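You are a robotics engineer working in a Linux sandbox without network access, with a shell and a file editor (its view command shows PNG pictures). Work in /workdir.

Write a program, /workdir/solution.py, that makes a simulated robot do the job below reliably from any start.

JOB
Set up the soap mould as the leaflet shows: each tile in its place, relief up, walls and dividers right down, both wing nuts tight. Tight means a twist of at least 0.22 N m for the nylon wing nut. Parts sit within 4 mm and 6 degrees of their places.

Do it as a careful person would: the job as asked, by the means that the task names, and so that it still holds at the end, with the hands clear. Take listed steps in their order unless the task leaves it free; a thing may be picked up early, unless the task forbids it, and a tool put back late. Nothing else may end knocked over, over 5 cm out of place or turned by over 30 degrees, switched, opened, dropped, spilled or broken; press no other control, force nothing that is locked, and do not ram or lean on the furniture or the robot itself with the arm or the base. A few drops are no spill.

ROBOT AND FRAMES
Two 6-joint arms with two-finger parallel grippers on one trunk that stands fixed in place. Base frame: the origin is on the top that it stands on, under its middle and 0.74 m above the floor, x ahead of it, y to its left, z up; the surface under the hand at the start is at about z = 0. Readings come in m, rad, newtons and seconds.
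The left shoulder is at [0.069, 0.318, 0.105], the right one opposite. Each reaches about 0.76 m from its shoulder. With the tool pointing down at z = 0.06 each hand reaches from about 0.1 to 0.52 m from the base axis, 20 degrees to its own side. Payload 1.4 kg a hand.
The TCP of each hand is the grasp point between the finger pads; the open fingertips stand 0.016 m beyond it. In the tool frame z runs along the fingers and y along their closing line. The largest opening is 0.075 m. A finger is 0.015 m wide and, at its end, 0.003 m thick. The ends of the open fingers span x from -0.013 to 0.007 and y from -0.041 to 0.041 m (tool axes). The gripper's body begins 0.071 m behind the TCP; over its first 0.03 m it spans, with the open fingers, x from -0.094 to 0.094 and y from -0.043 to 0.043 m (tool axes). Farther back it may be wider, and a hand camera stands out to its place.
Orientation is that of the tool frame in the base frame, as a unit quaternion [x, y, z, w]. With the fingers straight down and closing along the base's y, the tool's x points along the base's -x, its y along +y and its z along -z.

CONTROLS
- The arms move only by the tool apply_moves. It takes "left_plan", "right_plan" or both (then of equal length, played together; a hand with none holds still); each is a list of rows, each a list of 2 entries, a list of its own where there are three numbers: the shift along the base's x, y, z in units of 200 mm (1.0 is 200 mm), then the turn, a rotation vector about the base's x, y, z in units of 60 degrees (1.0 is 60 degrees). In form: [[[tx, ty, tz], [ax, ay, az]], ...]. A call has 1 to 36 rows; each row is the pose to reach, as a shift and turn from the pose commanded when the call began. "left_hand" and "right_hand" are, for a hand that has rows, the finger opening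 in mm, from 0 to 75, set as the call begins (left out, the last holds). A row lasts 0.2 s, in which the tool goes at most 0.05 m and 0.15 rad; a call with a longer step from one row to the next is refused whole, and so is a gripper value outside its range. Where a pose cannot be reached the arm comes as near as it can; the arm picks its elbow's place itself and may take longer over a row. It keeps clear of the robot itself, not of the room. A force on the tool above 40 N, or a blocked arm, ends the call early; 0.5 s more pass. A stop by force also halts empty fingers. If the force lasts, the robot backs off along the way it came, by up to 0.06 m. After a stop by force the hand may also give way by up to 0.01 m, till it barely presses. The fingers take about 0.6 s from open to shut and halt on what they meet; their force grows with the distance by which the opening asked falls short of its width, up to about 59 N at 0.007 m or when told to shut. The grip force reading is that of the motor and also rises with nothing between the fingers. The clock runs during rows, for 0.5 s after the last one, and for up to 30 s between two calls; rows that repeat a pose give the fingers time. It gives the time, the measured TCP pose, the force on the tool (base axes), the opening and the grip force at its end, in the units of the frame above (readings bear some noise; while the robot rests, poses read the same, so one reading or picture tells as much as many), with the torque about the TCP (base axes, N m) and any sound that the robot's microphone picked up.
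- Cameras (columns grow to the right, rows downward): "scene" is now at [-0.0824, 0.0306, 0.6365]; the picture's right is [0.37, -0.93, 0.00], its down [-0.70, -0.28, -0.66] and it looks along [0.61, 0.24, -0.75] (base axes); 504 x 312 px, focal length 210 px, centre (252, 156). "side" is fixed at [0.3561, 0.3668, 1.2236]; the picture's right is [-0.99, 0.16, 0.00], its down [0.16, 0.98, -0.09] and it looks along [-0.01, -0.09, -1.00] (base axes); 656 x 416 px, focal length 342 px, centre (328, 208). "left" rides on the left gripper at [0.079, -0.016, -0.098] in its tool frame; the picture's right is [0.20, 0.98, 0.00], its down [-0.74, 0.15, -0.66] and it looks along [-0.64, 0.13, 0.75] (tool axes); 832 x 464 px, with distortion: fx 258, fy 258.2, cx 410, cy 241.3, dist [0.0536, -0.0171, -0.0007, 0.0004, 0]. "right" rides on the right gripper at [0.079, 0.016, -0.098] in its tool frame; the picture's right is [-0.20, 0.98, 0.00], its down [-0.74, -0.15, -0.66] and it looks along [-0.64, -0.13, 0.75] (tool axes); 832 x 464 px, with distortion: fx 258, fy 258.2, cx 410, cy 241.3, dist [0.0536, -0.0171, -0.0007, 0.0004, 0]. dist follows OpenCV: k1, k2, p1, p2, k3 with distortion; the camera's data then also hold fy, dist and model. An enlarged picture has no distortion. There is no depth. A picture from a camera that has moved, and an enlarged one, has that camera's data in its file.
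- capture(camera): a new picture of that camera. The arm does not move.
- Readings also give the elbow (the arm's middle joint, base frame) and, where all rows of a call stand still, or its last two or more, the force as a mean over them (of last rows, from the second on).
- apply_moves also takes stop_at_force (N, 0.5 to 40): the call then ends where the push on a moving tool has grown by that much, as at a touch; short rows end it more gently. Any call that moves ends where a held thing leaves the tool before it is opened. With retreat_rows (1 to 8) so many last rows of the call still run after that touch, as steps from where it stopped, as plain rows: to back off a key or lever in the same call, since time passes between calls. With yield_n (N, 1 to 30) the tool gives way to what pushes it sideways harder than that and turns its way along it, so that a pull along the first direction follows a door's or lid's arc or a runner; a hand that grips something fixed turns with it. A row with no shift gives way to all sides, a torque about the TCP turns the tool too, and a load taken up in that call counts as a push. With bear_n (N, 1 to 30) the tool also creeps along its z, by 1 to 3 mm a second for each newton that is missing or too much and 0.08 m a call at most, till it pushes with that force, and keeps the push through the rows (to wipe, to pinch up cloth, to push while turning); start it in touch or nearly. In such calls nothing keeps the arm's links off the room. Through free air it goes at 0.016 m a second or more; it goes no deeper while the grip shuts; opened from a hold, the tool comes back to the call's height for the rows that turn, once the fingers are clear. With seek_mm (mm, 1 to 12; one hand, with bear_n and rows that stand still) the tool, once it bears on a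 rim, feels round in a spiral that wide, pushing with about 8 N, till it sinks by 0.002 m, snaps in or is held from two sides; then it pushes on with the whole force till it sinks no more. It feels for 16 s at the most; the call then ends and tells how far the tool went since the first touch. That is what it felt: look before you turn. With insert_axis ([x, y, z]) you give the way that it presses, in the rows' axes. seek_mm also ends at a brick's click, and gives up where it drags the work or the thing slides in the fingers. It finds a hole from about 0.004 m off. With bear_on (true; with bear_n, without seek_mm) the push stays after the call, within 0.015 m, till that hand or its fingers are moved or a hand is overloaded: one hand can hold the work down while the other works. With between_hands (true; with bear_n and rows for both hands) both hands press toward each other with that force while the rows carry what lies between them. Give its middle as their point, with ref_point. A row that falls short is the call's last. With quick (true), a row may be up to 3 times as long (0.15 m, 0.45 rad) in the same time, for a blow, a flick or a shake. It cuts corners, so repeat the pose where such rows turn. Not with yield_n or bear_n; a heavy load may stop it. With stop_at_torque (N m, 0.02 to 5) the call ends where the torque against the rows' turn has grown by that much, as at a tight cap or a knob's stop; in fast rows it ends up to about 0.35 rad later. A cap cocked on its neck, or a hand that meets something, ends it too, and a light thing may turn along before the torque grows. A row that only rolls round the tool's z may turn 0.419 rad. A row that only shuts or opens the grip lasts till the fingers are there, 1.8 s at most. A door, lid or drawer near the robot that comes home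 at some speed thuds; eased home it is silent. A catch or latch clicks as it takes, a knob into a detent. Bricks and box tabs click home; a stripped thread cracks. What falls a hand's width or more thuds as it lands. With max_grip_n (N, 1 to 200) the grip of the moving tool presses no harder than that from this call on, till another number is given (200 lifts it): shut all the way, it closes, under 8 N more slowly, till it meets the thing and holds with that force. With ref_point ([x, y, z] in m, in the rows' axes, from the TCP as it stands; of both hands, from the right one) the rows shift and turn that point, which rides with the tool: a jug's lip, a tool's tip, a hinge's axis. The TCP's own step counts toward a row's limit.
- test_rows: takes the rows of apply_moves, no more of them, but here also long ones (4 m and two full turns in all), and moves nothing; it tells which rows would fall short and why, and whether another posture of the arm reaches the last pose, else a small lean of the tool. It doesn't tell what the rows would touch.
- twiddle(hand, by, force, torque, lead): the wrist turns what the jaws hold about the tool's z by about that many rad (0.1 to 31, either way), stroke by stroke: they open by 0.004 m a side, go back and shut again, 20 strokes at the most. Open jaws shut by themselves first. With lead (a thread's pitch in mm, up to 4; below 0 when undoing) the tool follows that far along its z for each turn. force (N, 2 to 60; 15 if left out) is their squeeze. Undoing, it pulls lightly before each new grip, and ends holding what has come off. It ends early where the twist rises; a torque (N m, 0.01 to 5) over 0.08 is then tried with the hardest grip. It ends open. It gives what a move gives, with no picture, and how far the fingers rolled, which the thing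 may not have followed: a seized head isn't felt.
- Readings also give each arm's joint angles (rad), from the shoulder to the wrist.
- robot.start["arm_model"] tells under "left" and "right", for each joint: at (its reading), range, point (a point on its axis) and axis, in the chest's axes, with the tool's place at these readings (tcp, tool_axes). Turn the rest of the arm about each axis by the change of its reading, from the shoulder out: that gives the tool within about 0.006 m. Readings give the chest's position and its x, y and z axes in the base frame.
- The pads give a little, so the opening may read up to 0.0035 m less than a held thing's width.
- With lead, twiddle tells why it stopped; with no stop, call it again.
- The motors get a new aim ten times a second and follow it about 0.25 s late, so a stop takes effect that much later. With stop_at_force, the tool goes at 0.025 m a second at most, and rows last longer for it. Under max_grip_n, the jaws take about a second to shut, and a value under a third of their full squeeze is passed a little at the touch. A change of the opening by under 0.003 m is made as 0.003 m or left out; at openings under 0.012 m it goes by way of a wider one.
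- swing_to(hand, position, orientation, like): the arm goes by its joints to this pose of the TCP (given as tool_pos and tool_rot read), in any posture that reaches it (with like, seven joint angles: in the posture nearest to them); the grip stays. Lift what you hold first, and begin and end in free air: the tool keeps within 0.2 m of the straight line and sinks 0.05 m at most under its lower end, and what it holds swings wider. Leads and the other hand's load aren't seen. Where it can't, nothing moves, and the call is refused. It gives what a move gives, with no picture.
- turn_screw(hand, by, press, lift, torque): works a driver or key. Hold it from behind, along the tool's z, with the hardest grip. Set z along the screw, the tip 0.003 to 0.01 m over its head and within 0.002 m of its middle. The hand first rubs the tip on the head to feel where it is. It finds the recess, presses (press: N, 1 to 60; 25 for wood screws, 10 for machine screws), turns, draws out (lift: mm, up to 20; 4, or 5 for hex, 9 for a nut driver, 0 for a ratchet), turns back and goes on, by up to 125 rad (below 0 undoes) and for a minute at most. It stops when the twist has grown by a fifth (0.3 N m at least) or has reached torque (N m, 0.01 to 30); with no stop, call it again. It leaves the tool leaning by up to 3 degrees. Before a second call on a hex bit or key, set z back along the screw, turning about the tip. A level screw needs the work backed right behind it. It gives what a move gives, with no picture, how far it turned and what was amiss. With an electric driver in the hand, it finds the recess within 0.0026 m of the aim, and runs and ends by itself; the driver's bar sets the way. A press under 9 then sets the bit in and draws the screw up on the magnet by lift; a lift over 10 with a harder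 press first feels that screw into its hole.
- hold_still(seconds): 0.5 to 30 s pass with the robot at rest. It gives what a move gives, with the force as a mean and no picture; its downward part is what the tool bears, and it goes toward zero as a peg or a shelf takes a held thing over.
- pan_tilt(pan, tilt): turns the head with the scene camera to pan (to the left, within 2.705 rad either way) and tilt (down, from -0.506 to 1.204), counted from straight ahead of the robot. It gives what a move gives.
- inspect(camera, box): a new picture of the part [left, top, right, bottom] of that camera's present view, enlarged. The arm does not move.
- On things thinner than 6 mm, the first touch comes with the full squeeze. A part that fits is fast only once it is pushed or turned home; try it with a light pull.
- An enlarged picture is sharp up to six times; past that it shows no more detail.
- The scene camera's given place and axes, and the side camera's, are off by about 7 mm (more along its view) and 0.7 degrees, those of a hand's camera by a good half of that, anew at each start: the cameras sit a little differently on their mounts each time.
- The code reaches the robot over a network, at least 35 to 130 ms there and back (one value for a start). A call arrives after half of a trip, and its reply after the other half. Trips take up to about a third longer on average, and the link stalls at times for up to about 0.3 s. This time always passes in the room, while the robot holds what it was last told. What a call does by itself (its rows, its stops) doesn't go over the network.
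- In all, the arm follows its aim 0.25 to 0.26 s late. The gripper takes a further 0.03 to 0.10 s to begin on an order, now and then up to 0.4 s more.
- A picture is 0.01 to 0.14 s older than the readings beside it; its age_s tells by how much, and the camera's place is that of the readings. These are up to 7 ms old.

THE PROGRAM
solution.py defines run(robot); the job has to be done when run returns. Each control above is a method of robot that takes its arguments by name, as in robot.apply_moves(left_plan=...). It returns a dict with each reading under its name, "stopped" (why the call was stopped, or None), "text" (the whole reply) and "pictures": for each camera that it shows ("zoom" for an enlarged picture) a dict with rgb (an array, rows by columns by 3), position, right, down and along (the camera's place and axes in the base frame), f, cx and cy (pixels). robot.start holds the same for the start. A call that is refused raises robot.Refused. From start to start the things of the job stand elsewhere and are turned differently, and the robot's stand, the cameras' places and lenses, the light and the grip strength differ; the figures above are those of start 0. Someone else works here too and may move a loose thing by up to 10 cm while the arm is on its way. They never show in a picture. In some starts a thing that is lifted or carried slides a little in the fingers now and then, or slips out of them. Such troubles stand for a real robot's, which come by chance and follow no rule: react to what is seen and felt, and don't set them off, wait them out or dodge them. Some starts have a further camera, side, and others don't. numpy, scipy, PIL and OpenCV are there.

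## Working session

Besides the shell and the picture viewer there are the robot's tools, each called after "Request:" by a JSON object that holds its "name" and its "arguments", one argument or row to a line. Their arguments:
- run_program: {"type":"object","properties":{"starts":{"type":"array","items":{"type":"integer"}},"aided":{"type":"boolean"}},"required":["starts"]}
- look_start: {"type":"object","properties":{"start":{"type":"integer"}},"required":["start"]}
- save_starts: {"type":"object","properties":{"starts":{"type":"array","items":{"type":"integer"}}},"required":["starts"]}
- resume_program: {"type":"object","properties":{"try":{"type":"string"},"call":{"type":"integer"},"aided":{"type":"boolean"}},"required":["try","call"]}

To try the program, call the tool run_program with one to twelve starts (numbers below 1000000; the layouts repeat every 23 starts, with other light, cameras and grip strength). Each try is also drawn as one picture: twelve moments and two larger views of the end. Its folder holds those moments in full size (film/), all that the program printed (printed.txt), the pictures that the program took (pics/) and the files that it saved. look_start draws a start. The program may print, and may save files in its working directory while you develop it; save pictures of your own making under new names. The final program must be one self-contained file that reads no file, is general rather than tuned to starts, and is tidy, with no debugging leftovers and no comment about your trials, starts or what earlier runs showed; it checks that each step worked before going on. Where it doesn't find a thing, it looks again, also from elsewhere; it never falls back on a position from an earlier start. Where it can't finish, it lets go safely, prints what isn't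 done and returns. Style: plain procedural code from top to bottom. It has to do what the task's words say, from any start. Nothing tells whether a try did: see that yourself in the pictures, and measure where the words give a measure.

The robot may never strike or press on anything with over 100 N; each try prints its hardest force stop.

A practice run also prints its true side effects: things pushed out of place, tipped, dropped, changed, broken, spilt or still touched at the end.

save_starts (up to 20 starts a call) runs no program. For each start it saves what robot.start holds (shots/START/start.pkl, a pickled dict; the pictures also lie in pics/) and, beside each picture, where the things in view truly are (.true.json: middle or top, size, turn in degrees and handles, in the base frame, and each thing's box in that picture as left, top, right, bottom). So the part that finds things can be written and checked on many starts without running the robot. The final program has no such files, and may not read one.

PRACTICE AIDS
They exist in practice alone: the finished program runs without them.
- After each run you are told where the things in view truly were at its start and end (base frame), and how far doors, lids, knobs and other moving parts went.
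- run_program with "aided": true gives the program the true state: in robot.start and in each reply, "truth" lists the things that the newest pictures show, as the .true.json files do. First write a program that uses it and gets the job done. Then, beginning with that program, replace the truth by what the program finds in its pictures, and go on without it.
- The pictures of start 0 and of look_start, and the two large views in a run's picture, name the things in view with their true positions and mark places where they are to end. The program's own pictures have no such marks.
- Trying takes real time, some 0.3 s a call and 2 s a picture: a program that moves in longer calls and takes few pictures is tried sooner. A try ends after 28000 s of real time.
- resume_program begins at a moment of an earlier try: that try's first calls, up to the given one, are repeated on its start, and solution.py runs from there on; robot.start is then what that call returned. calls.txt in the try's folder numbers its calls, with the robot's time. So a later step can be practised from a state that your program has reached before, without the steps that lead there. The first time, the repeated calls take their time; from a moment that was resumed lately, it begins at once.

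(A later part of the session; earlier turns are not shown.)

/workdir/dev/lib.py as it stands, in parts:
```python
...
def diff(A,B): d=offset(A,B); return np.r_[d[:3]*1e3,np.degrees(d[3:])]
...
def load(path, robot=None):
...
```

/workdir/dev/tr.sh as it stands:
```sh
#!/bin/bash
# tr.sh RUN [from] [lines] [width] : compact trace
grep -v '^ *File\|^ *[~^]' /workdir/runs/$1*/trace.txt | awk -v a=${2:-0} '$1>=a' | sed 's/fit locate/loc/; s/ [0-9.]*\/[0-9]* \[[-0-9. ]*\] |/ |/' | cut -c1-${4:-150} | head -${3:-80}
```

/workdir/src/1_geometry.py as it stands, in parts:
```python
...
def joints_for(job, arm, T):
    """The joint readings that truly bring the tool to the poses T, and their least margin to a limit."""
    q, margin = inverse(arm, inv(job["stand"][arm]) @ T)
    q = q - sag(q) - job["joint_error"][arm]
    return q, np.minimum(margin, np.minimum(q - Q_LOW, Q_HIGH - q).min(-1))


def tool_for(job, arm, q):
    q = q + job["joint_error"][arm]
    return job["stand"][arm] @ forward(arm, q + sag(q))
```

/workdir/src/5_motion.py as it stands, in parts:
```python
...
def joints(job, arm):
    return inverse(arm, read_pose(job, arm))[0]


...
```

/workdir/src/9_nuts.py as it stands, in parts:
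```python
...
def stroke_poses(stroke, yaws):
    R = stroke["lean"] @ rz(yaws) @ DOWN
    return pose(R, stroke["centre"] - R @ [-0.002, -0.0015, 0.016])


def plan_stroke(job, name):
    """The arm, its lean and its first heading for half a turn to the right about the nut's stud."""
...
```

```bash
cd /workdir; dev/tr.sh 036 0 70 190
```

```text
640 resumed runs/034_start54/state_0640.pkl 0.4472135954999087
640 ==== next_move t=1273 real=615 placed=16 107MB
640 plan_move nut 1 left gNone rough cost 1.9 [358 125 7]
643 fit sight x1 left | nut 1 0.65/103 [-0.6 0.6 -0.1 1.7 0.4 -0.2]
645 line_up [-0.4 0.6 2.5 -0.2 -0.1 0.1] F[-1 1 2] lag[-1 -1 -10]
647 lower [0.6 -0.1 3.3 -0.5 -0.2 0.1] z 18.2 F[1 0 6] lag[-2 0 -17]
648 set_jaws left 0.0 -> 13.1 51.6 at [500.1 -41.2 17.9] F[0 1 3] lag[-1 2 -17]
651 line_up [-1.1 0.9 0.1 0.1 -0.2 0.2] F[0 0 1] lag[-2 -2 -5]
653 lower [0.1 0. 1.9 -0.1 -0.3 0.1] z 18.1 F[-2 1 6] lag[-2 -1 -9]
655 set_jaws left 60.0 -> 59.6 0.1 at [347.4 122. 18.8] F[1 0 0] lag[0 0 0]
656 ==== take_stock t=1306 real=634 placed=16 162MB
669 fit find_mould x1 base | nut 2 0.76/83 [0. -0.1 0.2 0.5 1.1 -0.4]
669 out_of_place []
669 survey 2 views nut 1:0.78[353 124 7]
669 best_guess nut 1 head 4 1.24 [353 124 6] up[-14. 99. -1.] yaw -43 0s
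669 fit guess_head x11 
673 best_guess nut 1 left 8 0.93 [353 124 7] up[3. -100. -1.] yaw 135 1s
673 fit guess_left x18 
673 out_of_place []
673 ==== next_move t=1331 real=651 placed=16 336MB
673 plan_move nut 1 left gNone rough cost 0.4 [357 112 7]
675 fit sight x1 left | nut 1 0.67/110 [0.7 -0.4 -0.1 0.7 0.7 0.5]
677 line_up [0.1 -0.3 0.3 0.1 -0.1 -0.2] F[0 0 1] lag[-3 -1 -5]
679 lower [0.5 -0.1 4.6 0. 0. -0.1] z 18.8 F[1 -1 9] lag[-3 -1 -14]
680 set_jaws left 0.0 -> 13.6 52.2 at [349. 114.9 18.9] F[1 0 7] lag[-4 0 -14]
684 line_up [0.3 -0.4 1.4 -0.4 -0.3 -0.3] F[1 0 1] lag[-2 -2 -3]
686 lower [1.1 -0.9 -0.1 -0.4 -0.3 -0.3] z 16.8 F[0 1 4] lag[-3 -1 -5]
688 set_jaws left 60.0 -> 60.3 0.0 at [351.5 114.5 17.9] F[1 0 0] lag[-3 2 0]
689 ==== take_stock t=1366 real=672 placed=16 336MB
702 fit find_mould x1 base | nut 2 0.78/79 [0. -0.1 -0.1 0.5 1.2 -0.4]
702 out_of_place []
702 survey 2 views nut 1:0.80[357 117 7]
702 best_guess nut 1 head 5 1.26 [356 117 7] up[10. 100. -1.] yaw -112 0s
702 fit guess_head x12 
706 best_guess nut 1 left 8 1.03 [357 117 7] up[3. -100. 3.] yaw 69 1s
706 fit guess_left x18 
706 out_of_place ['block 2']
706 best_guess block 2 head 6 0.58 [150 -4 20] up[-3. 1. 100.] yaw 169 0s
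706 fit guess_head x7 
711 best_guess block 2 right 2 0.91 [151 -5 20] up[-6. 0. 100.] yaw 169 0s
711 fit guess_right x4 
711 misfit block [3.8 2.8] [-2.8 -0.3 1.8 0. 3.6 1.1]
711 misfit block [276.8 52.8] [-245.9 0.3 51.8 -1.6 176.4 0. ]
711 ==== next_move t=1412 real=700 placed=15 376MB
711 plan_move block 2 right gNone rough cost 1.4 [245 -160 0]
713 fit sight x3 right | block 2 0.00/0 [0. 0. 0. 0. 0. 0.]
713 sight SETBACK the block is not where it was seen
713 !!!! the block is not where it was seen
713 ==== take_stock t=1425 real=709 placed=15 376MB
726 fit find_mould x1 base | nut 2 0.78/82 [0. -0.1 0.2 0.8 1.1 -0.4]
726 out_of_place []
739 survey 4 views block 2:0.62[120 2 15]
739 best_guess block 2 head 2 0.79 [119 0 17] up[100. -2. 4.] yaw -171 0s
739 fit guess_head x18 
743 best_guess block 2 right 3 0.88 [151 -5 20] up[-7. 2. 100.] yaw 167 0s
743 fit guess_right x5 
743 out_of_place []
743 misfit block [3.4 4.6] [-2.8 -0.3 2.4 1.2 4.1 -0.6]
743 misfit block [276.9 54.5] [-246.4 1.3 52.3 0.9 175.9 -1.8]
743 ==== next_move t=1465 real=734 placed=15 407MB
743 plan_move block 2 right gNone rough cost 1.3 [278 -200 2]
745 fit sight x1 right | block 2 0.77/66 [-0.2 -1. 0. 0. 0. -0.1]
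746 line_up [0.4 0.7 1.2 0.1 -0.1 -0.1] F[1 0 0] lag[1 0 -3]
748 set_jaws right 0.0 -> 30.6 52.1 at [152. 11.7 56.8] F[2 0 2] lag[-1 -1 -2]
750 TEXT apply_moves the right upper arm leant on something, up to 4 N
755 STOPPED apply_moves stopped in row 6 (right hand): the force on the tool passed its limit at 40 N (the readings are from after the stop); the commanded pose is now the measured one
755 TEXT apply_moves stops so far: 1, the hardest at 40 N
755 line_up SETBACK the right hand was stopped while lining up: stopped in row 6 (right hand): the force on the tool passed its limit at 40 N (the readings are from after the stop); the comm
755 !!!! the right hand was stopped while lining up: stopped in row 6 (right hand): the force on the tool passed its limit at 40 N (the readings are from after the stop); the commanded pose 
755 ==== take_stock t=1501 real=779 placed=15 407MB
```

```bash
cd /workdir; dev/tr.sh 037 0 400 170 | grep -v 'line_up\|set_jaws' | head -120
```

```text
600 resumed runs/034_start56/state_0600.pkl 1.4231819725908217
600 ==== next_move t=1094 real=455 placed=15 107MB
600 plan_move nut 2 left g41 seat cost 5.3 [362 12 87]
602 fit sight x1 left | nut 2 0.53/118 [-0.7 -1.1 -0.1 3.3 0. -2.6]
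602 ==== next_move t=1102 real=459 placed=15 153MB
602 plan_move nut 1 left g89 seat cost 5.4 [362 12 87]
604 fit sight x1 left | nut 1 0.73/116 [0.5 0.3 0. -0.3 -0.5 -1. ]
604 ==== next_move t=1107 real=461 placed=15 154MB
604 plan_move nut 1 left g41 seat cost 5.6 [362 12 87]
606 fit sight x1 left | nut 1 0.54/125 [1.1 0.4 -0.1 -2.9 1.7 -2.1]
608 lower [-0.3 -0.2 3.7 0. 0.4 0.1] z 19.2 F[-1 -1 6] lag[-2 0 -9]
614 loc x1 left | nut 1 0.65/176 [1.5 0.4 -1.5 0.5 0.3 -1.2]
614 misfit nut [5.8 26.6] [1.8 5.1 26.5 0.2 -0.2 1.2]
621 lower [0.8 -1.8 6.7 -1.2 -0.1 -0.2] z 109.8 F[1 0 3] lag[-2 1 -11]
624 loc x1 left | nut 1 0.65/173 [-0.1 -0.1 -0.3 -0.3 -0.9 0.3]
624 misfit nut [3. 5.8] [1.3 -2.4 5.6 -0.5 -0.7 -0.6]
625 scrub z 110.1 F[0 0 2] lag[-2 3 -11]
626 lower [0.2 -3.7 6.8 -1.9 -0.1 -0.3] z 109.6 F[-2 0 4] lag[-2 5 -17]
629 loc x1 left | nut 1 0.67/178 [-0.2 -0.2 -0.6 0.5 -1.7 0.3]
629 misfit nut [5.6 6.1] [1.7 -5.2 5.6 0.1 -1.3 -0.3]
634 lower [1. -0.5 5.1 -0.7 -0.4 0.1] z 107.5 F[3 2 6] lag[-1 0 -7]
637 loc x1 left | nut 1 0.63/175 [0.3 -0.1 0.3 0. 1.6 0.1]
637 misfit nut [0.9 2.9] [0.7 -0.1 2.4 -2.3 -0.5 0. ]
640 ==== next_move t=1159 real=510 placed=16 164MB
640 plan_stroke left [-2.8 -2.8 0. ] 30
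643 fit read_nut x2 left | nut 1 0.79/87 [0. -0.1 0.6 3. 0.6 -1. ]
643 read_nut 6.7 yaw 160
645 fit read_nut x2 left | nut 1 0.76/87 [0. -0.1 0. 3.2 -0.5 -0.6]
645 read_nut 6.6 yaw 160
647 turn_nut False 0.06 idle 0.07 left 0.00 grip 1.0 18.9 off [2.9 1.2 1. ] F[1 -2 2] lag[-4 -1 3]
649 fit read_nut x2 left | nut 1 0.63/102 [-0.1 0. 0.1 0.5 -2. -0.4]
649 read_nut 7.2 yaw 57
651 turn_nut False 0.04 idle 0.06 left 0.00 grip 2.1 19.2 off [-0.6 -1.3 4.6] F[2 -2 1] lag[0 1 0]
653 fit read_nut x2 left | nut 1 0.55/85 [0.1 0. 0.1 0.6 -1.6 -0.1]
653 read_nut 7.1 yaw 63
655 turn_nut False 0.07 idle 0.07 left 0.00 grip 2.0 19.2 off [-1.2 -1.8 5.7] F[2 -2 4] lag[0 1 0]
657 fit read_nut x2 left | nut 1 0.56/85 [-0.1 0. 0. -0.6 -2.3 0.6]
657 read_nut 7.2 yaw 64
659 STOPPED apply_moves stopped in row 8 (left hand): the held thing left the tool; the commanded pose is now the measured one
660 turn_nut False 0.06 idle 0.06 left 0.00 grip 0.9 19.2 off [0.6 0. 0.6] F[1 0 -1] lag[-2 0 5]
662 fit read_nut x2 left | nut 1 0.58/83 [0. 0.1 0.1 -0.4 -2.6 -0.1]
662 read_nut 7.4 yaw 59
664 turn_nut False 0.05 idle 0.06 left 0.00 grip 0.1 19.2 off [0.5 2.9 3. ] F[2 -2 0] lag[-1 -3 2]
666 fit read_nut x2 left | nut 1 0.70/102 [0. 0. 0.3 -0.4 -1.3 0.8]
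666 read_nut 6.3 yaw 51
668 turn_nut False 0.09 idle 0.06 left 0.00 grip 0.2 19.2 off [-2.3 -4. 7.8] F[1 -3 4] lag[2 3 -3]
670 fit read_nut x2 left | nut 1 0.62/88 [0.4 0. -0.6 0. -2.1 0.2]
670 read_nut 4.1 yaw 70
672 turn_nut False 0.03 idle 0.06 left 0.00 grip 0.1 20.1 off [1.4 -3.6 6.8] F[1 -2 3] lag[-1 3 -3]
674 fit read_nut x2 left | nut 1 0.71/82 [0.1 0. 0. -0.9 0.2 0.4]
674 read_nut 3.3 yaw 36
676 turn_nut False 0.04 idle 0.06 left 0.00 grip 0.1 19.2 off [1.4 -3.6 6.2] F[2 -2 2] lag[-1 3 -2]
678 fit read_nut x2 left | nut 1 0.64/83 [-0.1 0. -0.1 -1.1 1.8 -1.3]
678 read_nut 3.1 yaw 29
680 turn_nut False 0.04 idle 0.06 left 0.00 grip 1.2 19.2 off [-2.5 -3.4 5.8] F[1 -2 3] lag[3 3 -2]
682 fit read_nut x2 left | nut 1 0.65/86 [0.2 0. 0.3 0.2 -2. 0.7]
682 read_nut 2.8 yaw 70
684 turn_nut False 0.06 idle 0.06 left 0.00 grip 0.0 19.2 off [0.8 -1.3 5.7] F[0 -4 3] lag[0 1 -1]
686 fit read_nut x2 left | nut 1 0.67/102 [0.1 -0.1 0.5 0.9 -0.3 -1.4]
686 read_nut 2.9 yaw 49
688 turn_nut False 0.03 idle 0.06 left 0.00 grip 0.1 19.2 off [-1.2 -2.8 5.3] F[0 0 0] lag[2 2 -1]
690 fit read_nut x2 left | nut 1 0.71/88 [0.2 -0.1 0.3 0.6 -1.9 0. ]
690 read_nut 3.0 yaw 50
692 turn_nut False 0.04 idle 0.05 left 0.00 grip 0.6 19.2 off [0.1 -1.7 5.4] F[2 -2 2] lag[0 1 -1]
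694 fit read_nut x2 left | nut 1 0.62/101 [0.1 0. 0. 0.5 -0.7 -0.3]
694 read_nut 2.8 yaw 49
696 turn_nut False 0.02 idle 0.04 left 0.00 grip 0.0 19.2 off [0.1 -1.7 5.3] F[0 0 1] lag[0 2 -1]
698 fit read_nut x2 left | nut 1 0.66/100 [0.1 0. 0.1 -0.4 -1.1 0.9]
698 read_nut 2.6 yaw 48
700 turn_nut False 0.03 idle 0.04 left 0.00 grip 0.4 19.2 off [0.6 -1. 5.4] F[1 -2 2] lag[0 1 -1]
702 fit read_nut x2 left | nut 1 0.64/104 [0. 0. 0. 0.8 -0.4 -0.7]
702 read_nut 2.9 yaw 47
704 turn_nut False 0.03 idle 0.04 left 0.00 grip 0.2 19.2 off [0. -2.3 6. ] F[2 -2 3] lag[1 3 -2]
706 fit read_nut x2 left | nut 1 0.69/88 [0. -0.1 0.2 0.5 0. 1.5]
706 read_nut 2.9 yaw 48
708 turn_nut False 0.05 idle 0.04 left 0.00 grip 0.1 19.2 off [1.2 -1.9 5.7] F[1 -2 2] lag[0 3 -2]
710 fit read_nut x2 left | nut 1 0.66/90 [0. -0.1 0.5 0.8 -0.1 1.6]
710 read_nut 2.9 yaw 47
712 turn_nut False 0.03 idle 0.04 left 0.00 grip 0.5 19.2 off [0.7 -1.6 5.5] F[1 -1 2] lag[0 2 -2]
714 fit read_nut x2 left | nut 1 0.67/104 [-0.1 0. 0.2 0.6 -0.1 1. ]
714 read_nut 2.8 yaw 47
716 turn_nut False 0.09 idle 0.04 left 0.00 grip 0.1 19.2 off [1. -2.5 5.7] F[2 -3 4] lag[0 3 -1]
718 fit read_nut x2 left | nut 1 0.69/101 [0. -0.1 0.1 0.8 -0.3 1.7]
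718 read_nut 3.0 yaw 45
720 turn_nut False 0.00 idle 0.04 left 0.00 grip 0.1 19.2 off [1.7 -2.4 5.7] F[2 -3 2] lag[-1 3 -2]
722 fit read_nut x2 left | nut 1 0.66/102 [0. -0.1 0.5 0.8 0.3 2.6]
722 read_nut 2.9 yaw 44
724 turn_nut False 0.05 idle 0.04 left 0.00 grip 0.1 19.2 off [2. -3.6 5.7] F[2 -3 2] lag[-2 3 -1]
726 fit read_nut x2 left | nut 1 0.71/101 [-0.1 0. 0.1 0.8 0.5 1.6]
726 read_nut 3.0 yaw 44
728 turn_nut False 0.04 idle 0.04 left 0.00 grip 0.1 19.2 off [1.9 -3.2 5.6] F[1 -3 3] lag[-1 3 -2]
730 fit read_nut x2 left | nut 1 0.63/91 [-0.1 -0.1 0.6 0.7 0.7 2.2]
730 read_nut 3.0 yaw 43
732 turn_nut False 0.02 idle 0.04 left 0.00 grip 0.1 19.2 off [2.1 -3. 5.7] F[1 -3 2] lag[-2 3 -1]
734 fit read_nut x2 left | nut 1 0.61/89 [-0.1 0. 0. 0.6 0.6 0.4]
734 read_nut 2.7 yaw 40
736 turn_nut False 0.05 idle 0.04 left 0.00 grip 0.0 19.2 off [2.7 -2.6 5.9] F[2 -3 3] lag[-2 3 -2]
738 fit read_nut x2 left | nut 1 0.63/83 [-0.1 0. 0. 0.7 0.7 0.2]
738 read_nut 2.6 yaw 36
740 turn_nut False 0.07 idle 0.04 left 0.00 grip 0.1 19.2 off [16.6 8.8 7.3] F[3 0 2] lag[-15 -8 -3]
742 fit read_nut x4 left | nut 1 0.35/91 [-0.2 -0.1 0.3 0.1 -0.6 1.2]
742 read_nut None
744 turn_nut False 0.04 idle 0.04 left 0.00 grip 0.0 18.9 off [16.6 8.3 7.4] F[4 1 2] lag[-15 -8 -4]
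746 fit read_nut x4 left | nut 1 0.31/97 [0. 0. 0. -0.1 -1.5 2.5]
746 read_nut None
748 STOPPED apply_moves stopped in row 1 (left hand): the held thing left the tool; the commanded pose is now the measured one
749 turn_nut False 0.04 idle 0.04 left 0.00 grip 0.0 19.8 off [4.6 -2.5 5.9] F[2 -3 3] lag[-4 2 -2]
751 fit read_nut x4 left | nut 1 0.34/96 [-0.1 0. -0.1 -0.1 -0.1 1.8]
751 read_nut None
751 !!!! the wing nut is not seen on its stud
751 ==== take_stock t=1530 real=807 placed=16 171MB
765 fit find_mould x1 base | cleat 1 0.86/263 [0.3 -0.2 0.1 0.2 0.2 -0.9]
765 out_of_place []
778 survey 4 views nut 1:0.76[438 11 0]
778 best_guess nut 1 head 7 0.64 [360 16 99] up[-18. 3. -98.] yaw 38 1s
778 fit guess_head x25 
783 best_guess nut 1 left 4 0.42 [356 15 98] up[-41. 6. -91.] yaw 24 0s
783 fit guess_left x10 
787 best_guess nut 1 left 3 0.58 [358 13 98] up[-39. -7. -92.] yaw 42 0s
787 fit guess_left x8 
```

```bash
cd /workdir; ls runs/037_start56 | grep fit_ | head -60 | tr '\n' ' '; cat dev/m.py; python dev/m.py 3 0.55 runs/037_start56/fit_0{643,645,649,657,666,670,674,690,738}_*.jpg
```

```text
fit_0602_sight.jpg fit_0604_sight.jpg fit_0606_sight.jpg fit_0614_locate.jpg fit_0624_locate.jpg fit_0629_locate.jpg fit_0637_locate.jpg fit_0643_read_nut.jpg fit_0645_read_nut.jpg fit_0649_read_nut.jpg fit_0653_read_nut.jpg fit_0657_read_nut.jpg fit_0662_read_nut.jpg fit_0666_read_nut.jpg fit_0670_read_nut.jpg fit_0674_read_nut.jpg fit_0678_read_nut.jpg fit_0682_read_nut.jpg fit_0686_read_nut.jpg fit_0690_read_nut.jpg fit_0694_read_nut.jpg fit_0698_read_nut.jpg fit_0702_read_nut.jpg fit_0706_read_nut.jpg fit_0710_read_nut.jpg fit_0714_read_nut.jpg fit_0718_read_nut.jpg fit_0722_read_nut.jpg fit_0726_read_nut.jpg fit_0730_read_nut.jpg fit_0734_read_nut.jpg fit_0738_read_nut.jpg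 fit_0742_read_nut.jpg fit_0746_read_nut.jpg fit_0751_read_nut.jpg fit_0765_find_mould.jpg fit_0778_guess_head.jpg fit_0783_guess_left.jpg fit_0787_guess_left.jpg fit_0789_sight.jpg fit_0803_locate.jpg fit_0815_locate.jpg fit_0820_locate.jpg fit_0830_locate.jpg fit_0835_locate.jpg fit_0849_locate.jpg fit_0854_locate.jpg fit_0866_locate.jpg fit_0871_locate.jpg fit_0881_locate.jpg fit_0886_locate.jpg fit_0909_find_mould.jpg fit_0909_guess_head.jpg fit_0913_guess_head.jpg fit_0913_guess_right.jpg fit_0917_guess_right.jpg fit_0921_guess_right.jpg fit_0941_find_mould.jpg fit_0941_guess_head.jpg fit_0946_guess_left.jpg import sys,glob,cv2,numpy as np
# m.py cols scale files...
cols,scale=int(sys.argv[1]),float(sys.argv[2]); ims=[cv2.imread(f) for f in sys.argv[3:]]
for im,f in zip(ims,sys.argv[3:]): cv2.putText(im,f.split('/')[-1][:-4],(5,22),0,0.7,(255,255,255),2)
h=max(i.shape[0] for i in ims);w=max(i.shape[1] for i in ims)
M=np.zeros((h*((len(ims)+cols-1)//cols),w*cols,3),np.uint8)
for k,i in enumerate(ims): M[(k//cols)*h:,(k%cols)*w:][:i.shape[0],:i.shape[1]]=i
cv2.imwrite('/workdir/dev/a.png',cv2.resize(M,None,fx=scale,fy=scale,interpolation=cv2.INTER_AREA))
```

View /workdir/dev/a.png

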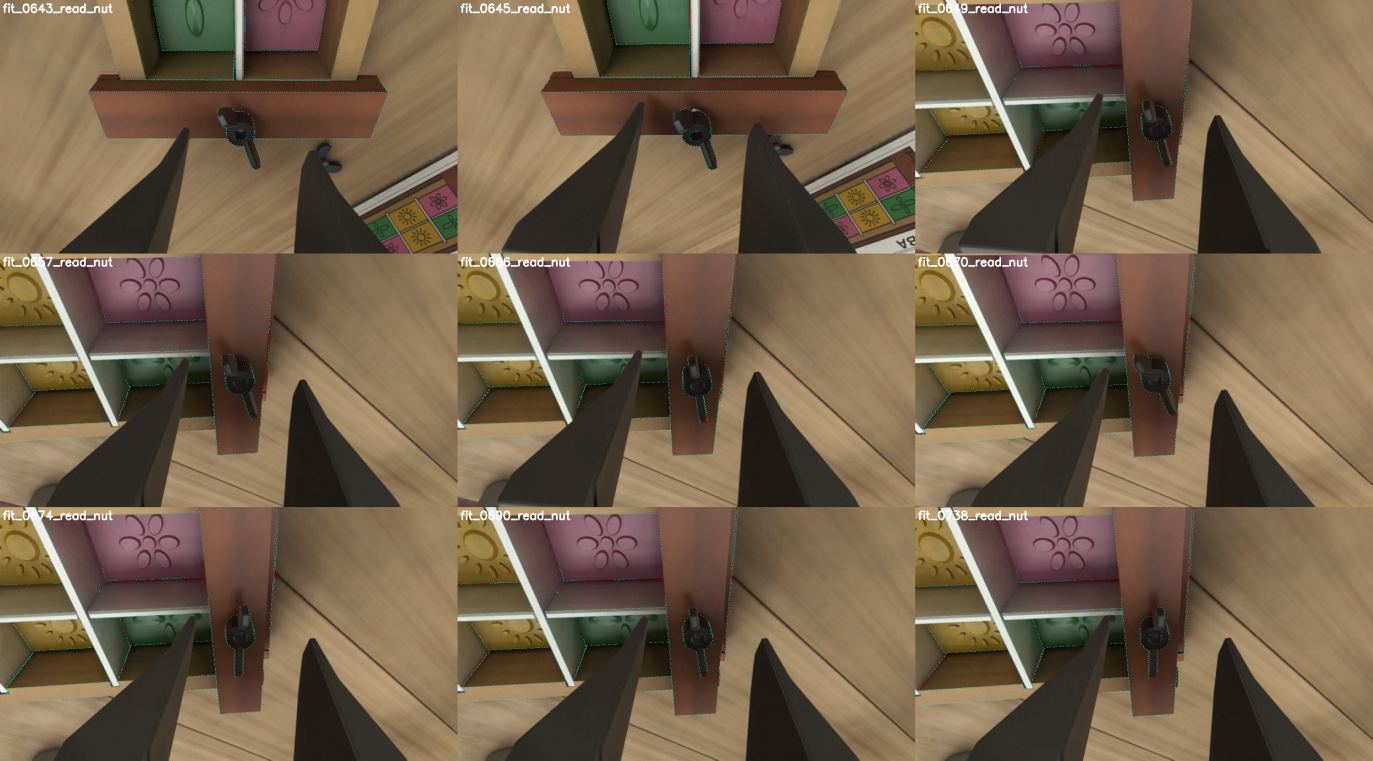

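```bash
cd /workdir; python - <<'EOF'
import cv2,numpy as np
d='runs/037_start56/'
for f in ('fit_0606_sight','fit_0614_locate','fit_0637_locate'): print(cv2.imread(d+f+'.jpg').shape)
def crop(f,cx,cy,h=90):
    im=cv2.imread(d+f+'.jpg'); return cv2.resize(((im[max(cy-h,0):cy+h,max(cx-h,0):cx+h]/255.)**0.6*255).astype(np.uint8),(440,440),interpolation=cv2.INTER_CUBIC)
a=[crop('fit_0604_sight',416,232,120),crop('fit_0606_sight',416,232,120),crop('fit_0614_locate',416,232,200)]
b=[crop('fit_0637_locate',416,232,150),crop('fit_0643_read_nut',436,240),crop('fit_0690_read_nut',436,232)]
cv2.imwrite('dev/a.png',np.vstack([np.hstack(a),np.hstack(b)]))
EOF
```

```text
(461, 832, 3)
(461, 2168, 3)
(461, 2168, 3)
```

View /workdir/dev/a.png

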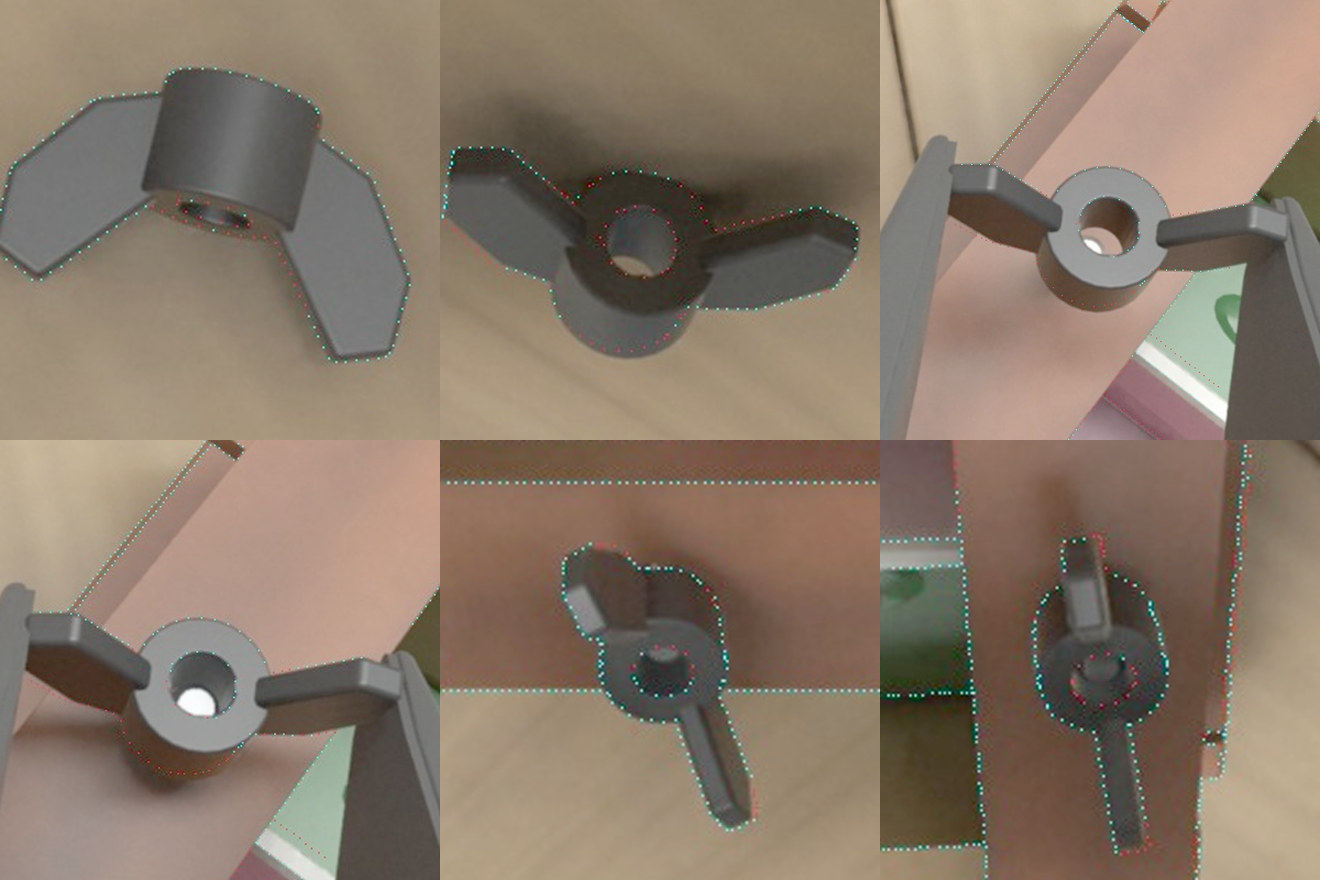

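```bash
cd /workdir; cat > dev/x.py <<'EOF'
exec(open('/workdir/dev/lib.py').read())
job=load('runs/037_start56/state_0640.pkl')
st=plan_stroke(job,'nut 1'); arm=st['arm']
print(st['centre'],np.degrees(st['first']))
tools=stroke_poses(st,np.linspace(st['first'],st['first']-np.pi,5))
q,m=joints_for(job,arm,tools); print(np.degrees(q),m)
print('cal',np.degrees(job['calibration'][arm]),'now',np.degrees(job['joint_error'][arm]))
j=load('runs/037_start56/state_0751.pkl')
print('now',np.degrees(j['joint_error'][arm]),'q',np.degrees(joints(j,arm)),'cmd',np.degrees(j['command'][arm]), np.degrees(j['now']['left_joint angles']))
print(diff(j['poses']['base'],job['poses']['base']))
q,m=joints_for(j,arm,tools); print(np.degrees(q),m)
print([diff(tool_for(job,arm,a),T)[:3] for a,T in zip(q,tools)])
EOF
python dev/x.py; grep 'fit read_nut' runs/037_start56/trace.txt | head -36 | cut -c1-170
```

```text
[0.36 0.01 0.09] 29.999999999999996
[[  38.6    29.11   71.16   74.5    89.01   68.04]
 [  41.44   35.68   60.38   78.62   89.18   25.89]
 [  45.66   37.03   58.02   79.57   89.44  -14.91]
 [  49.28   32.09   66.18   76.35   89.66  -56.29]
 [  50.43   24.33   78.33   72.01   89.73 -100.14]] [0.24 0.16 0.15 0.2  0.28]
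cal [-0.32  0.33  0.78  0.83  0.2   0.46] now [-0.18  0.15  1.43 -0.01  0.01  0.69]
now [ 0.33  0.67  0.38  0.92 -0.04  0.68] q [ 49.74  24.39  77.3   71.75  89.96 -99.96] cmd [  49.83   23.98   78.18   72.12   89.77 -100.22] [ 49.68  24.41   0.    77.29  71.68  89.9  -99.92]
[0. 0. 0. 0. 0. 0.]
[[  38.08   28.59   72.21   73.57   89.05   68.05]
 [  40.93   35.16   61.43   77.69   89.22   25.89]
 [  45.14   36.51   59.07   78.64   89.48  -14.9 ]
 [  48.77   31.57   67.23   75.42   89.7   -56.28]
 [  49.92   23.81   79.38   71.08   89.78 -100.14]] [0.25 0.18 0.16 0.22 0.3 ]
[array([ 2.32,  2.91, -1.14]), array([ 2.57,  2.71, -1.04]), array([ 2.62,  2.67, -0.98]), array([ 2.47,  2.88, -1.03]), array([ 2.27,  3.15, -1.1 ])]
643 fit read_nut x2 left 0.89/822 [-0.2 0.3 0.7 0.3 0. 0.5] | nut 1 0.79/87 [0. -0.1 0.6 3. 0.6 -1. ]
645 fit read_nut x2 left 0.86/802 [0. -0.2 -0.2 0.1 0.1 0.1] | nut 1 0.76/87 [0. -0.1 0. 3.2 -0.5 -0.6]
649 fit read_nut x2 left 0.74/940 [-1.6 -0.9 0. -0.1 -0.6 -0.5] | nut 1 0.63/102 [-0.1 0. 0.1 0.5 -2. -0.4]
653 fit read_nut x2 left 0.80/883 [-1.6 -1.3 0.2 -0.2 -0.1 -0.1] | nut 1 0.55/85 [0.1 0. 0.1 0.6 -1.6 -0.1]
657 fit read_nut x2 left 0.74/996 [-0.4 -0.9 1. 0. -0.3 -0.2] | nut 1 0.56/85 [-0.1 0. 0. -0.6 -2.3 0.6]
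662 fit read_nut x2 left 0.75/969 [0.4 0.5 -0.5 0.3 -0.2 -0.2] | nut 1 0.58/83 [0. 0.1 0.1 -0.4 -2.6 -0.1]
666 fit read_nut x2 left 0.80/958 [0.6 0.2 -0.6 -0.1 0.2 0.3] | nut 1 0.70/102 [0. 0. 0.3 -0.4 -1.3 0.8]
670 fit read_nut x2 left 0.82/948 [-1.1 -0.4 -0.8 -0.2 0.7 0.1] | nut 1 0.62/88 [0.4 0. -0.6 0. -2.1 0.2]
674 fit read_nut x2 left 0.80/1008 [0.3 0.1 -0.3 -0.3 0.2 -0.1] | nut 1 0.71/82 [0.1 0. 0. -0.9 0.2 0.4]
678 fit read_nut x2 left 0.79/1022 [0.3 0.1 0. -0.2 0.1 0.1] | nut 1 0.64/83 [-0.1 0. -0.1 -1.1 1.8 -1.3]
682 fit read_nut x2 left 0.81/1009 [-1. -0.9 -0.2 0. 0.2 -0.1] | nut 1 0.65/86 [0.2 0. 0.3 0.2 -2. 0.7]
686 fit read_nut x2 left 0.80/1032 [0. -0.1 -0.2 0. -0.1 -0.1] | nut 1 0.67/102 [0.1 -0.1 0.5 0.9 -0.3 -1.4]
690 fit read_nut x2 left 0.80/1000 [0.1 0.1 -0.2 0.1 0.1 0. ] | nut 1 0.71/88 [0.2 -0.1 0.3 0.6 -1.9 0. ]
694 fit read_nut x2 left 0.78/1007 [0.7 0.2 0.1 0. 0. 0. ] | nut 1 0.62/101 [0.1 0. 0. 0.5 -0.7 -0.3]
698 fit read_nut x2 left 0.78/1004 [-0.4 -0.3 0. 0. -0.1 0. ] | nut 1 0.66/100 [0.1 0. 0.1 -0.4 -1.1 0.9]
702 fit read_nut x2 left 0.80/1006 [0.2 -0.1 0.3 0. 0. -0.1] | nut 1 0.64/104 [0. 0. 0. 0.8 -0.4 -0.7]
706 fit read_nut x2 left 0.80/1013 [0. -0.1 -0.2 0. 0.1 0. ] | nut 1 0.69/88 [0. -0.1 0.2 0.5 0. 1.5]
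710 fit read_nut x2 left 0.81/1005 [-0.2 -0.1 -0.1 0. -0.1 0. ] | nut 1 0.66/90 [0. -0.1 0.5 0.8 -0.1 1.6]
714 fit read_nut x2 left 0.78/1019 [0.2 -0.3 0. 0. 0.1 -0.1] | nut 1 0.67/104 [-0.1 0. 0.2 0.6 -0.1 1. ]
718 fit read_nut x2 left 0.80/1022 [0. -0.3 0.1 0.1 -0.1 0. ] | nut 1 0.69/101 [0. -0.1 0.1 0.8 -0.3 1.7]
722 fit read_nut x2 left 0.80/1020 [-0.3 -0.4 0. 0. 0. -0.1] | nut 1 0.66/102 [0. -0.1 0.5 0.8 0.3 2.6]
726 fit read_nut x2 left 0.81/1015 [0.1 0.3 -0.1 -0.2 0. 0.1] | nut 1 0.71/101 [-0.1 0. 0.1 0.8 0.5 1.6]
730 fit read_nut x2 left 0.80/1008 [0.1 -0.1 0.1 0.1 0. -0.1] | nut 1 0.63/91 [-0.1 -0.1 0.6 0.7 0.7 2.2]
734 fit read_nut x2 left 0.81/995 [-0.2 -0.2 0.1 0. 0.1 0.1] | nut 1 0.61/89 [-0.1 0. 0. 0.6 0.6 0.4]
738 fit read_nut x2 left 0.79/1004 [0.3 0.1 -0.1 0. 0. -0.1] | nut 1 0.63/83 [-0.1 0. 0. 0.7 0.7 0.2]
742 fit read_nut x4 left 0.73/953 [1.6 1.5 0.1 0.1 -0.1 0.2] | nut 1 0.35/91 [-0.2 -0.1 0.3 0.1 -0.6 1.2]
746 fit read_nut x4 left 0.72/972 [1.8 1.4 0. 0. -0.1 0.2] | nut 1 0.31/97 [0. 0. 0. -0.1 -1.5 2.5]
751 fit read_nut x4 left 0.75/1020 [0.3 0.1 -0.2 -0.1 -0.1 0.1] | nut 1 0.34/96 [-0.1 0. -0.1 -0.1 -0.1 1.8]
948 fit read_nut x2 left 0.86/857 [-1.4 -1.6 0.8 0.1 0.4 0.4] | nut 1 0.63/97 [-0.2 0.1 0.3 2.5 2.1 0.6]
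951 fit read_nut x2 left 0.85/809 [-1.6 -0.7 -0.7 0.1 0.2 -0.2] | nut 1 0.56/102 [-0.2 0.2 0.3 3.6 1.4 0.2]
955 fit read_nut x2 left 0.79/969 [-2.7 -1. -1.3 -0.4 -0.2 -0.2] | nut 1 0.65/86 [0.1 -0.1 0.7 1.2 -2.2 0.5]
960 fit read_nut x2 left 0.79/1004 [0.8 0.7 0.4 -0.2 0. 0.1] | nut 1 0.61/84 [-0.1 0. -0.2 0.1 0.1 -0.1]
964 fit read_nut x4 left 0.74/967 [1.4 1.5 -0.4 0.1 0. 0.1] | nut 1 0.31/82 [0. -0.1 -0.3 0.1 -1.5 0. ]
968 fit read_nut x2 left 0.82/1012 [-1. -0.8 -0.2 0. 0.1 -0.2] | nut 1 0.67/89 [0.1 0. 0.3 -0.5 -2.6 0.6]
972 fit read_nut x2 left 0.82/1025 [1.1 0.8 0. 0. -0.1 0.2] | nut 1 0.65/88 [-0.3 0. -0.2 -0.7 1.9 -0.9]
976 fit read_nut x4 left 0.72/974 [0.7 0.7 -0.5 0.1 0.1 0. ] | nut 1 0.26/91 [-0.1 -0.1 0.2 -0.1 -0.9 -3.8]
```

```bash
cd /workdir; grep -n 'TEXT\|STOPPED' runs/037_start56/trace.txt | cut -c1-170 | head -20; dev/tr.sh 037 787 45 150; python - <<'EOF'
import cv2,numpy as np,glob
d='runs/037_start56/'
def crop(n,cx=436,cy=232,h=100):
    f=glob.glob(d+f'fit_{n:04d}*')[0]
    im=cv2.imread(f); o=cv2.resize(((im[max(cy-h,0):cy+h,max(cx-h,0):cx+h]/255.)**0.6*255).astype(np.uint8),(270,270),interpolation=cv2.INTER_CUBIC)
    cv2.putText(o,str(n),(5,22),0,0.7,(255,255,255),2); return o
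ns=[649,653,657,662,666,670,674,678,682,686,698,710,722,734,738,742,746,751,783,789]
ims=[crop(n) for n in ns]
cv2.imwrite('dev/a.png',np.vstack([np.hstack(ims[k:k+5]) for k in range(0,20,5)]))
EOF
```

```text
48:659 STOPPED apply_moves stopped in row 8 (left hand): the held thing left the tool; the commanded pose is now the measured one
137:748 STOPPED apply_moves stopped in row 1 (left hand): the held thing left the tool; the commanded pose is now the measured one
250:957 STOPPED apply_moves stopped in row 8 (left hand): the held thing left the tool; the commanded pose is now the measured one
271:978 STOPPED apply_moves stopped in row 2 (left hand): the held thing left the tool; the commanded pose is now the measured one
280:987 STOPPED apply_moves stopped in row 8 (left hand): the held thing left the tool; the commanded pose is now the measured one
375:1163 STOPPED apply_moves stopped in row 7 (left hand): the held thing left the tool; the commanded pose is now the measured one
787 best_guess nut 1 left 3 0.58 [358 13 98] up[-39. -7. -92.] yaw 42 0s
787 fit guess_left x8 
787 out_of_place []
787 ==== next_move t=1593 real=846 placed=15 444MB
787 plan_move nut 2 left g41 seat cost 5.8 [361 15 87]
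787 route lacks 12 least 4 ends [39. 7.]
789 fit sight x1 left | nut 2 0.52/125 [-0.4 0.7 -0.1 3.5 0. -2. ]
791 line_up [-0.2 0.5 0.7 -0.2 0.1 0.3] F[3 -1 0] lag[-1 -3 7]
796 lower [0.4 -0.3 2.7 -0.6 -0.4 0.3] z 18.2 F[1 1 4] lag[-2 -2 -10]
797 set_jaws left 0.0 -> 36.6 59.2 at [493.3 4.3 17.8] F[-2 1 2] lag[1 -3 -9]
803 loc x1 left | base 0.87/208 [2.6 0.7 0. 0. -0.1 0. ] | nut 2 0.65/176 [-0.8 0. 1.6 1.5 0.2 -0.7]
803 misfit nut [4. 15.] [-3. -1.9 14.8 0.3 0.5 1.3]
811 line_up [-0.5 0.6 0.7 -0.2 0.4 -0.1] F[-2 2 2] lag[2 -1 -7]
812 lower [-1.6 -0.1 11.4 -1.6 0.7 0.1] z 118.4 F[0 4 5] lag[3 -1 -18]
815 loc x1 left | nut 2 0.65/179 [0.1 -0.1 -0.3 0.7 -0.4 0.2]
815 misfit nut [1.4 11.8] [-0.6 0.3 11.4 -1.2 -0.7 0.9]
816 scrub z 118.3 F[-2 3 4] lag[2 0 -16]
817 lower [0.2 0.3 10.5 -2.5 0.3 1.1] z 117.0 F[-2 5 7] lag[2 0 -27]
820 loc x1 left | nut 2 0.63/179 [0.2 0.1 -0.1 -0.4 0.1 -0.3]
820 misfit nut [1.4 10.6] [0.7 -0.7 10.3 -3. 0. 1.1]
826 line_up [0.4 -0.4 1.7 0. -0.1 0. ] F[-1 0 3] lag[1 1 -13]
827 lower [0.5 -0.7 12.7 -1.8 -0.3 0.1] z 119.0 F[-2 3 6] lag[0 1 -26]
830 loc x1 left | nut 2 0.61/175 [0.1 0.1 0. -0.6 0.2 -0.3]
830 misfit nut [1. 10.5] [0.6 -0.7 10.2 -1.6 -0.2 -0.3]
831 scrub z 117.9 F[0 3 6] lag[0 1 -25]
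832 lower [0.5 -0.5 10.7 -3.1 1.1 -0.4] z 117.1 F[0 5 8] lag[0 2 -36]
835 loc x1 left | nut 2 0.64/176 [0. 0.1 -0.1 -0.5 -0.2 -0.2]
835 misfit nut [2. 11.] [0.8 -1.6 10.4 -3.3 0.5 -0.5]
845 line_up [0.6 -0.5 1.6 -0.1 -0.5 0. ] F[2 -1 5] lag[-2 6 -22]
846 lower [0. -0.2 12.1 -1.7 -0.3 0.4] z 118.3 F[0 2 8] lag[-2 6 -34]
849 loc x1 left | nut 2 0.64/183 [0. -0.1 0. -0.1 0. 0.1]
849 misfit nut [1.3 10.7] [0.9 -0.9 10.3 -1.6 -0.8 0. ]
850 scrub z 118.2 F[1 2 8] lag[-2 6 -34]
851 lower [0.1 -1. 10.8 -2.9 0. 0. ] z 117.0 F[0 3 11] lag[-2 6 -45]
854 loc x1 left | nut 2 0.65/178 [0. 0. 0. -0.1 -0.1 -0.1]
854 misfit nut [1.9 10.7] [1.3 -1.4 10.1 -2.9 -0.8 0.1]
862 line_up [0.7 -0.1 1.6 0.1 0. 0.3] F[3 1 6] lag[-6 4 -24]
863 lower [0.5 0.3 12.4 -1.2 0. 0.5] z 118.6 F[3 6 10] lag[-7 4 -37]
866 loc x1 left | nut 2 0.58/175 [0. 0. 0.1 0.3 0.3 0.2]
866 misfit nut [1.3 10.4] [0. 0.5 10.1 -1.3 -0.6 0.7]
867 scrub z 117.9 F[1 3 9] lag[-6 4 -37]
868 lower [-0.6 0.8 11.2 -2.6 -0.2 0.5] z 117.5 F[-1 5 12] lag[-6 3 -48]
871 loc x1 left | nut 2 0.62/174 [-0.1 0. 0. 0.1 -0.2 0.2]
871 misfit nut [1.3 10.7] [0.2 0.2 10. -2.3 -1.3 0.6]
877 line_up [-0.1 0.7 1.5 -0.3 0. -0.1] F[0 2 6] lag[-6 1 -23]
```

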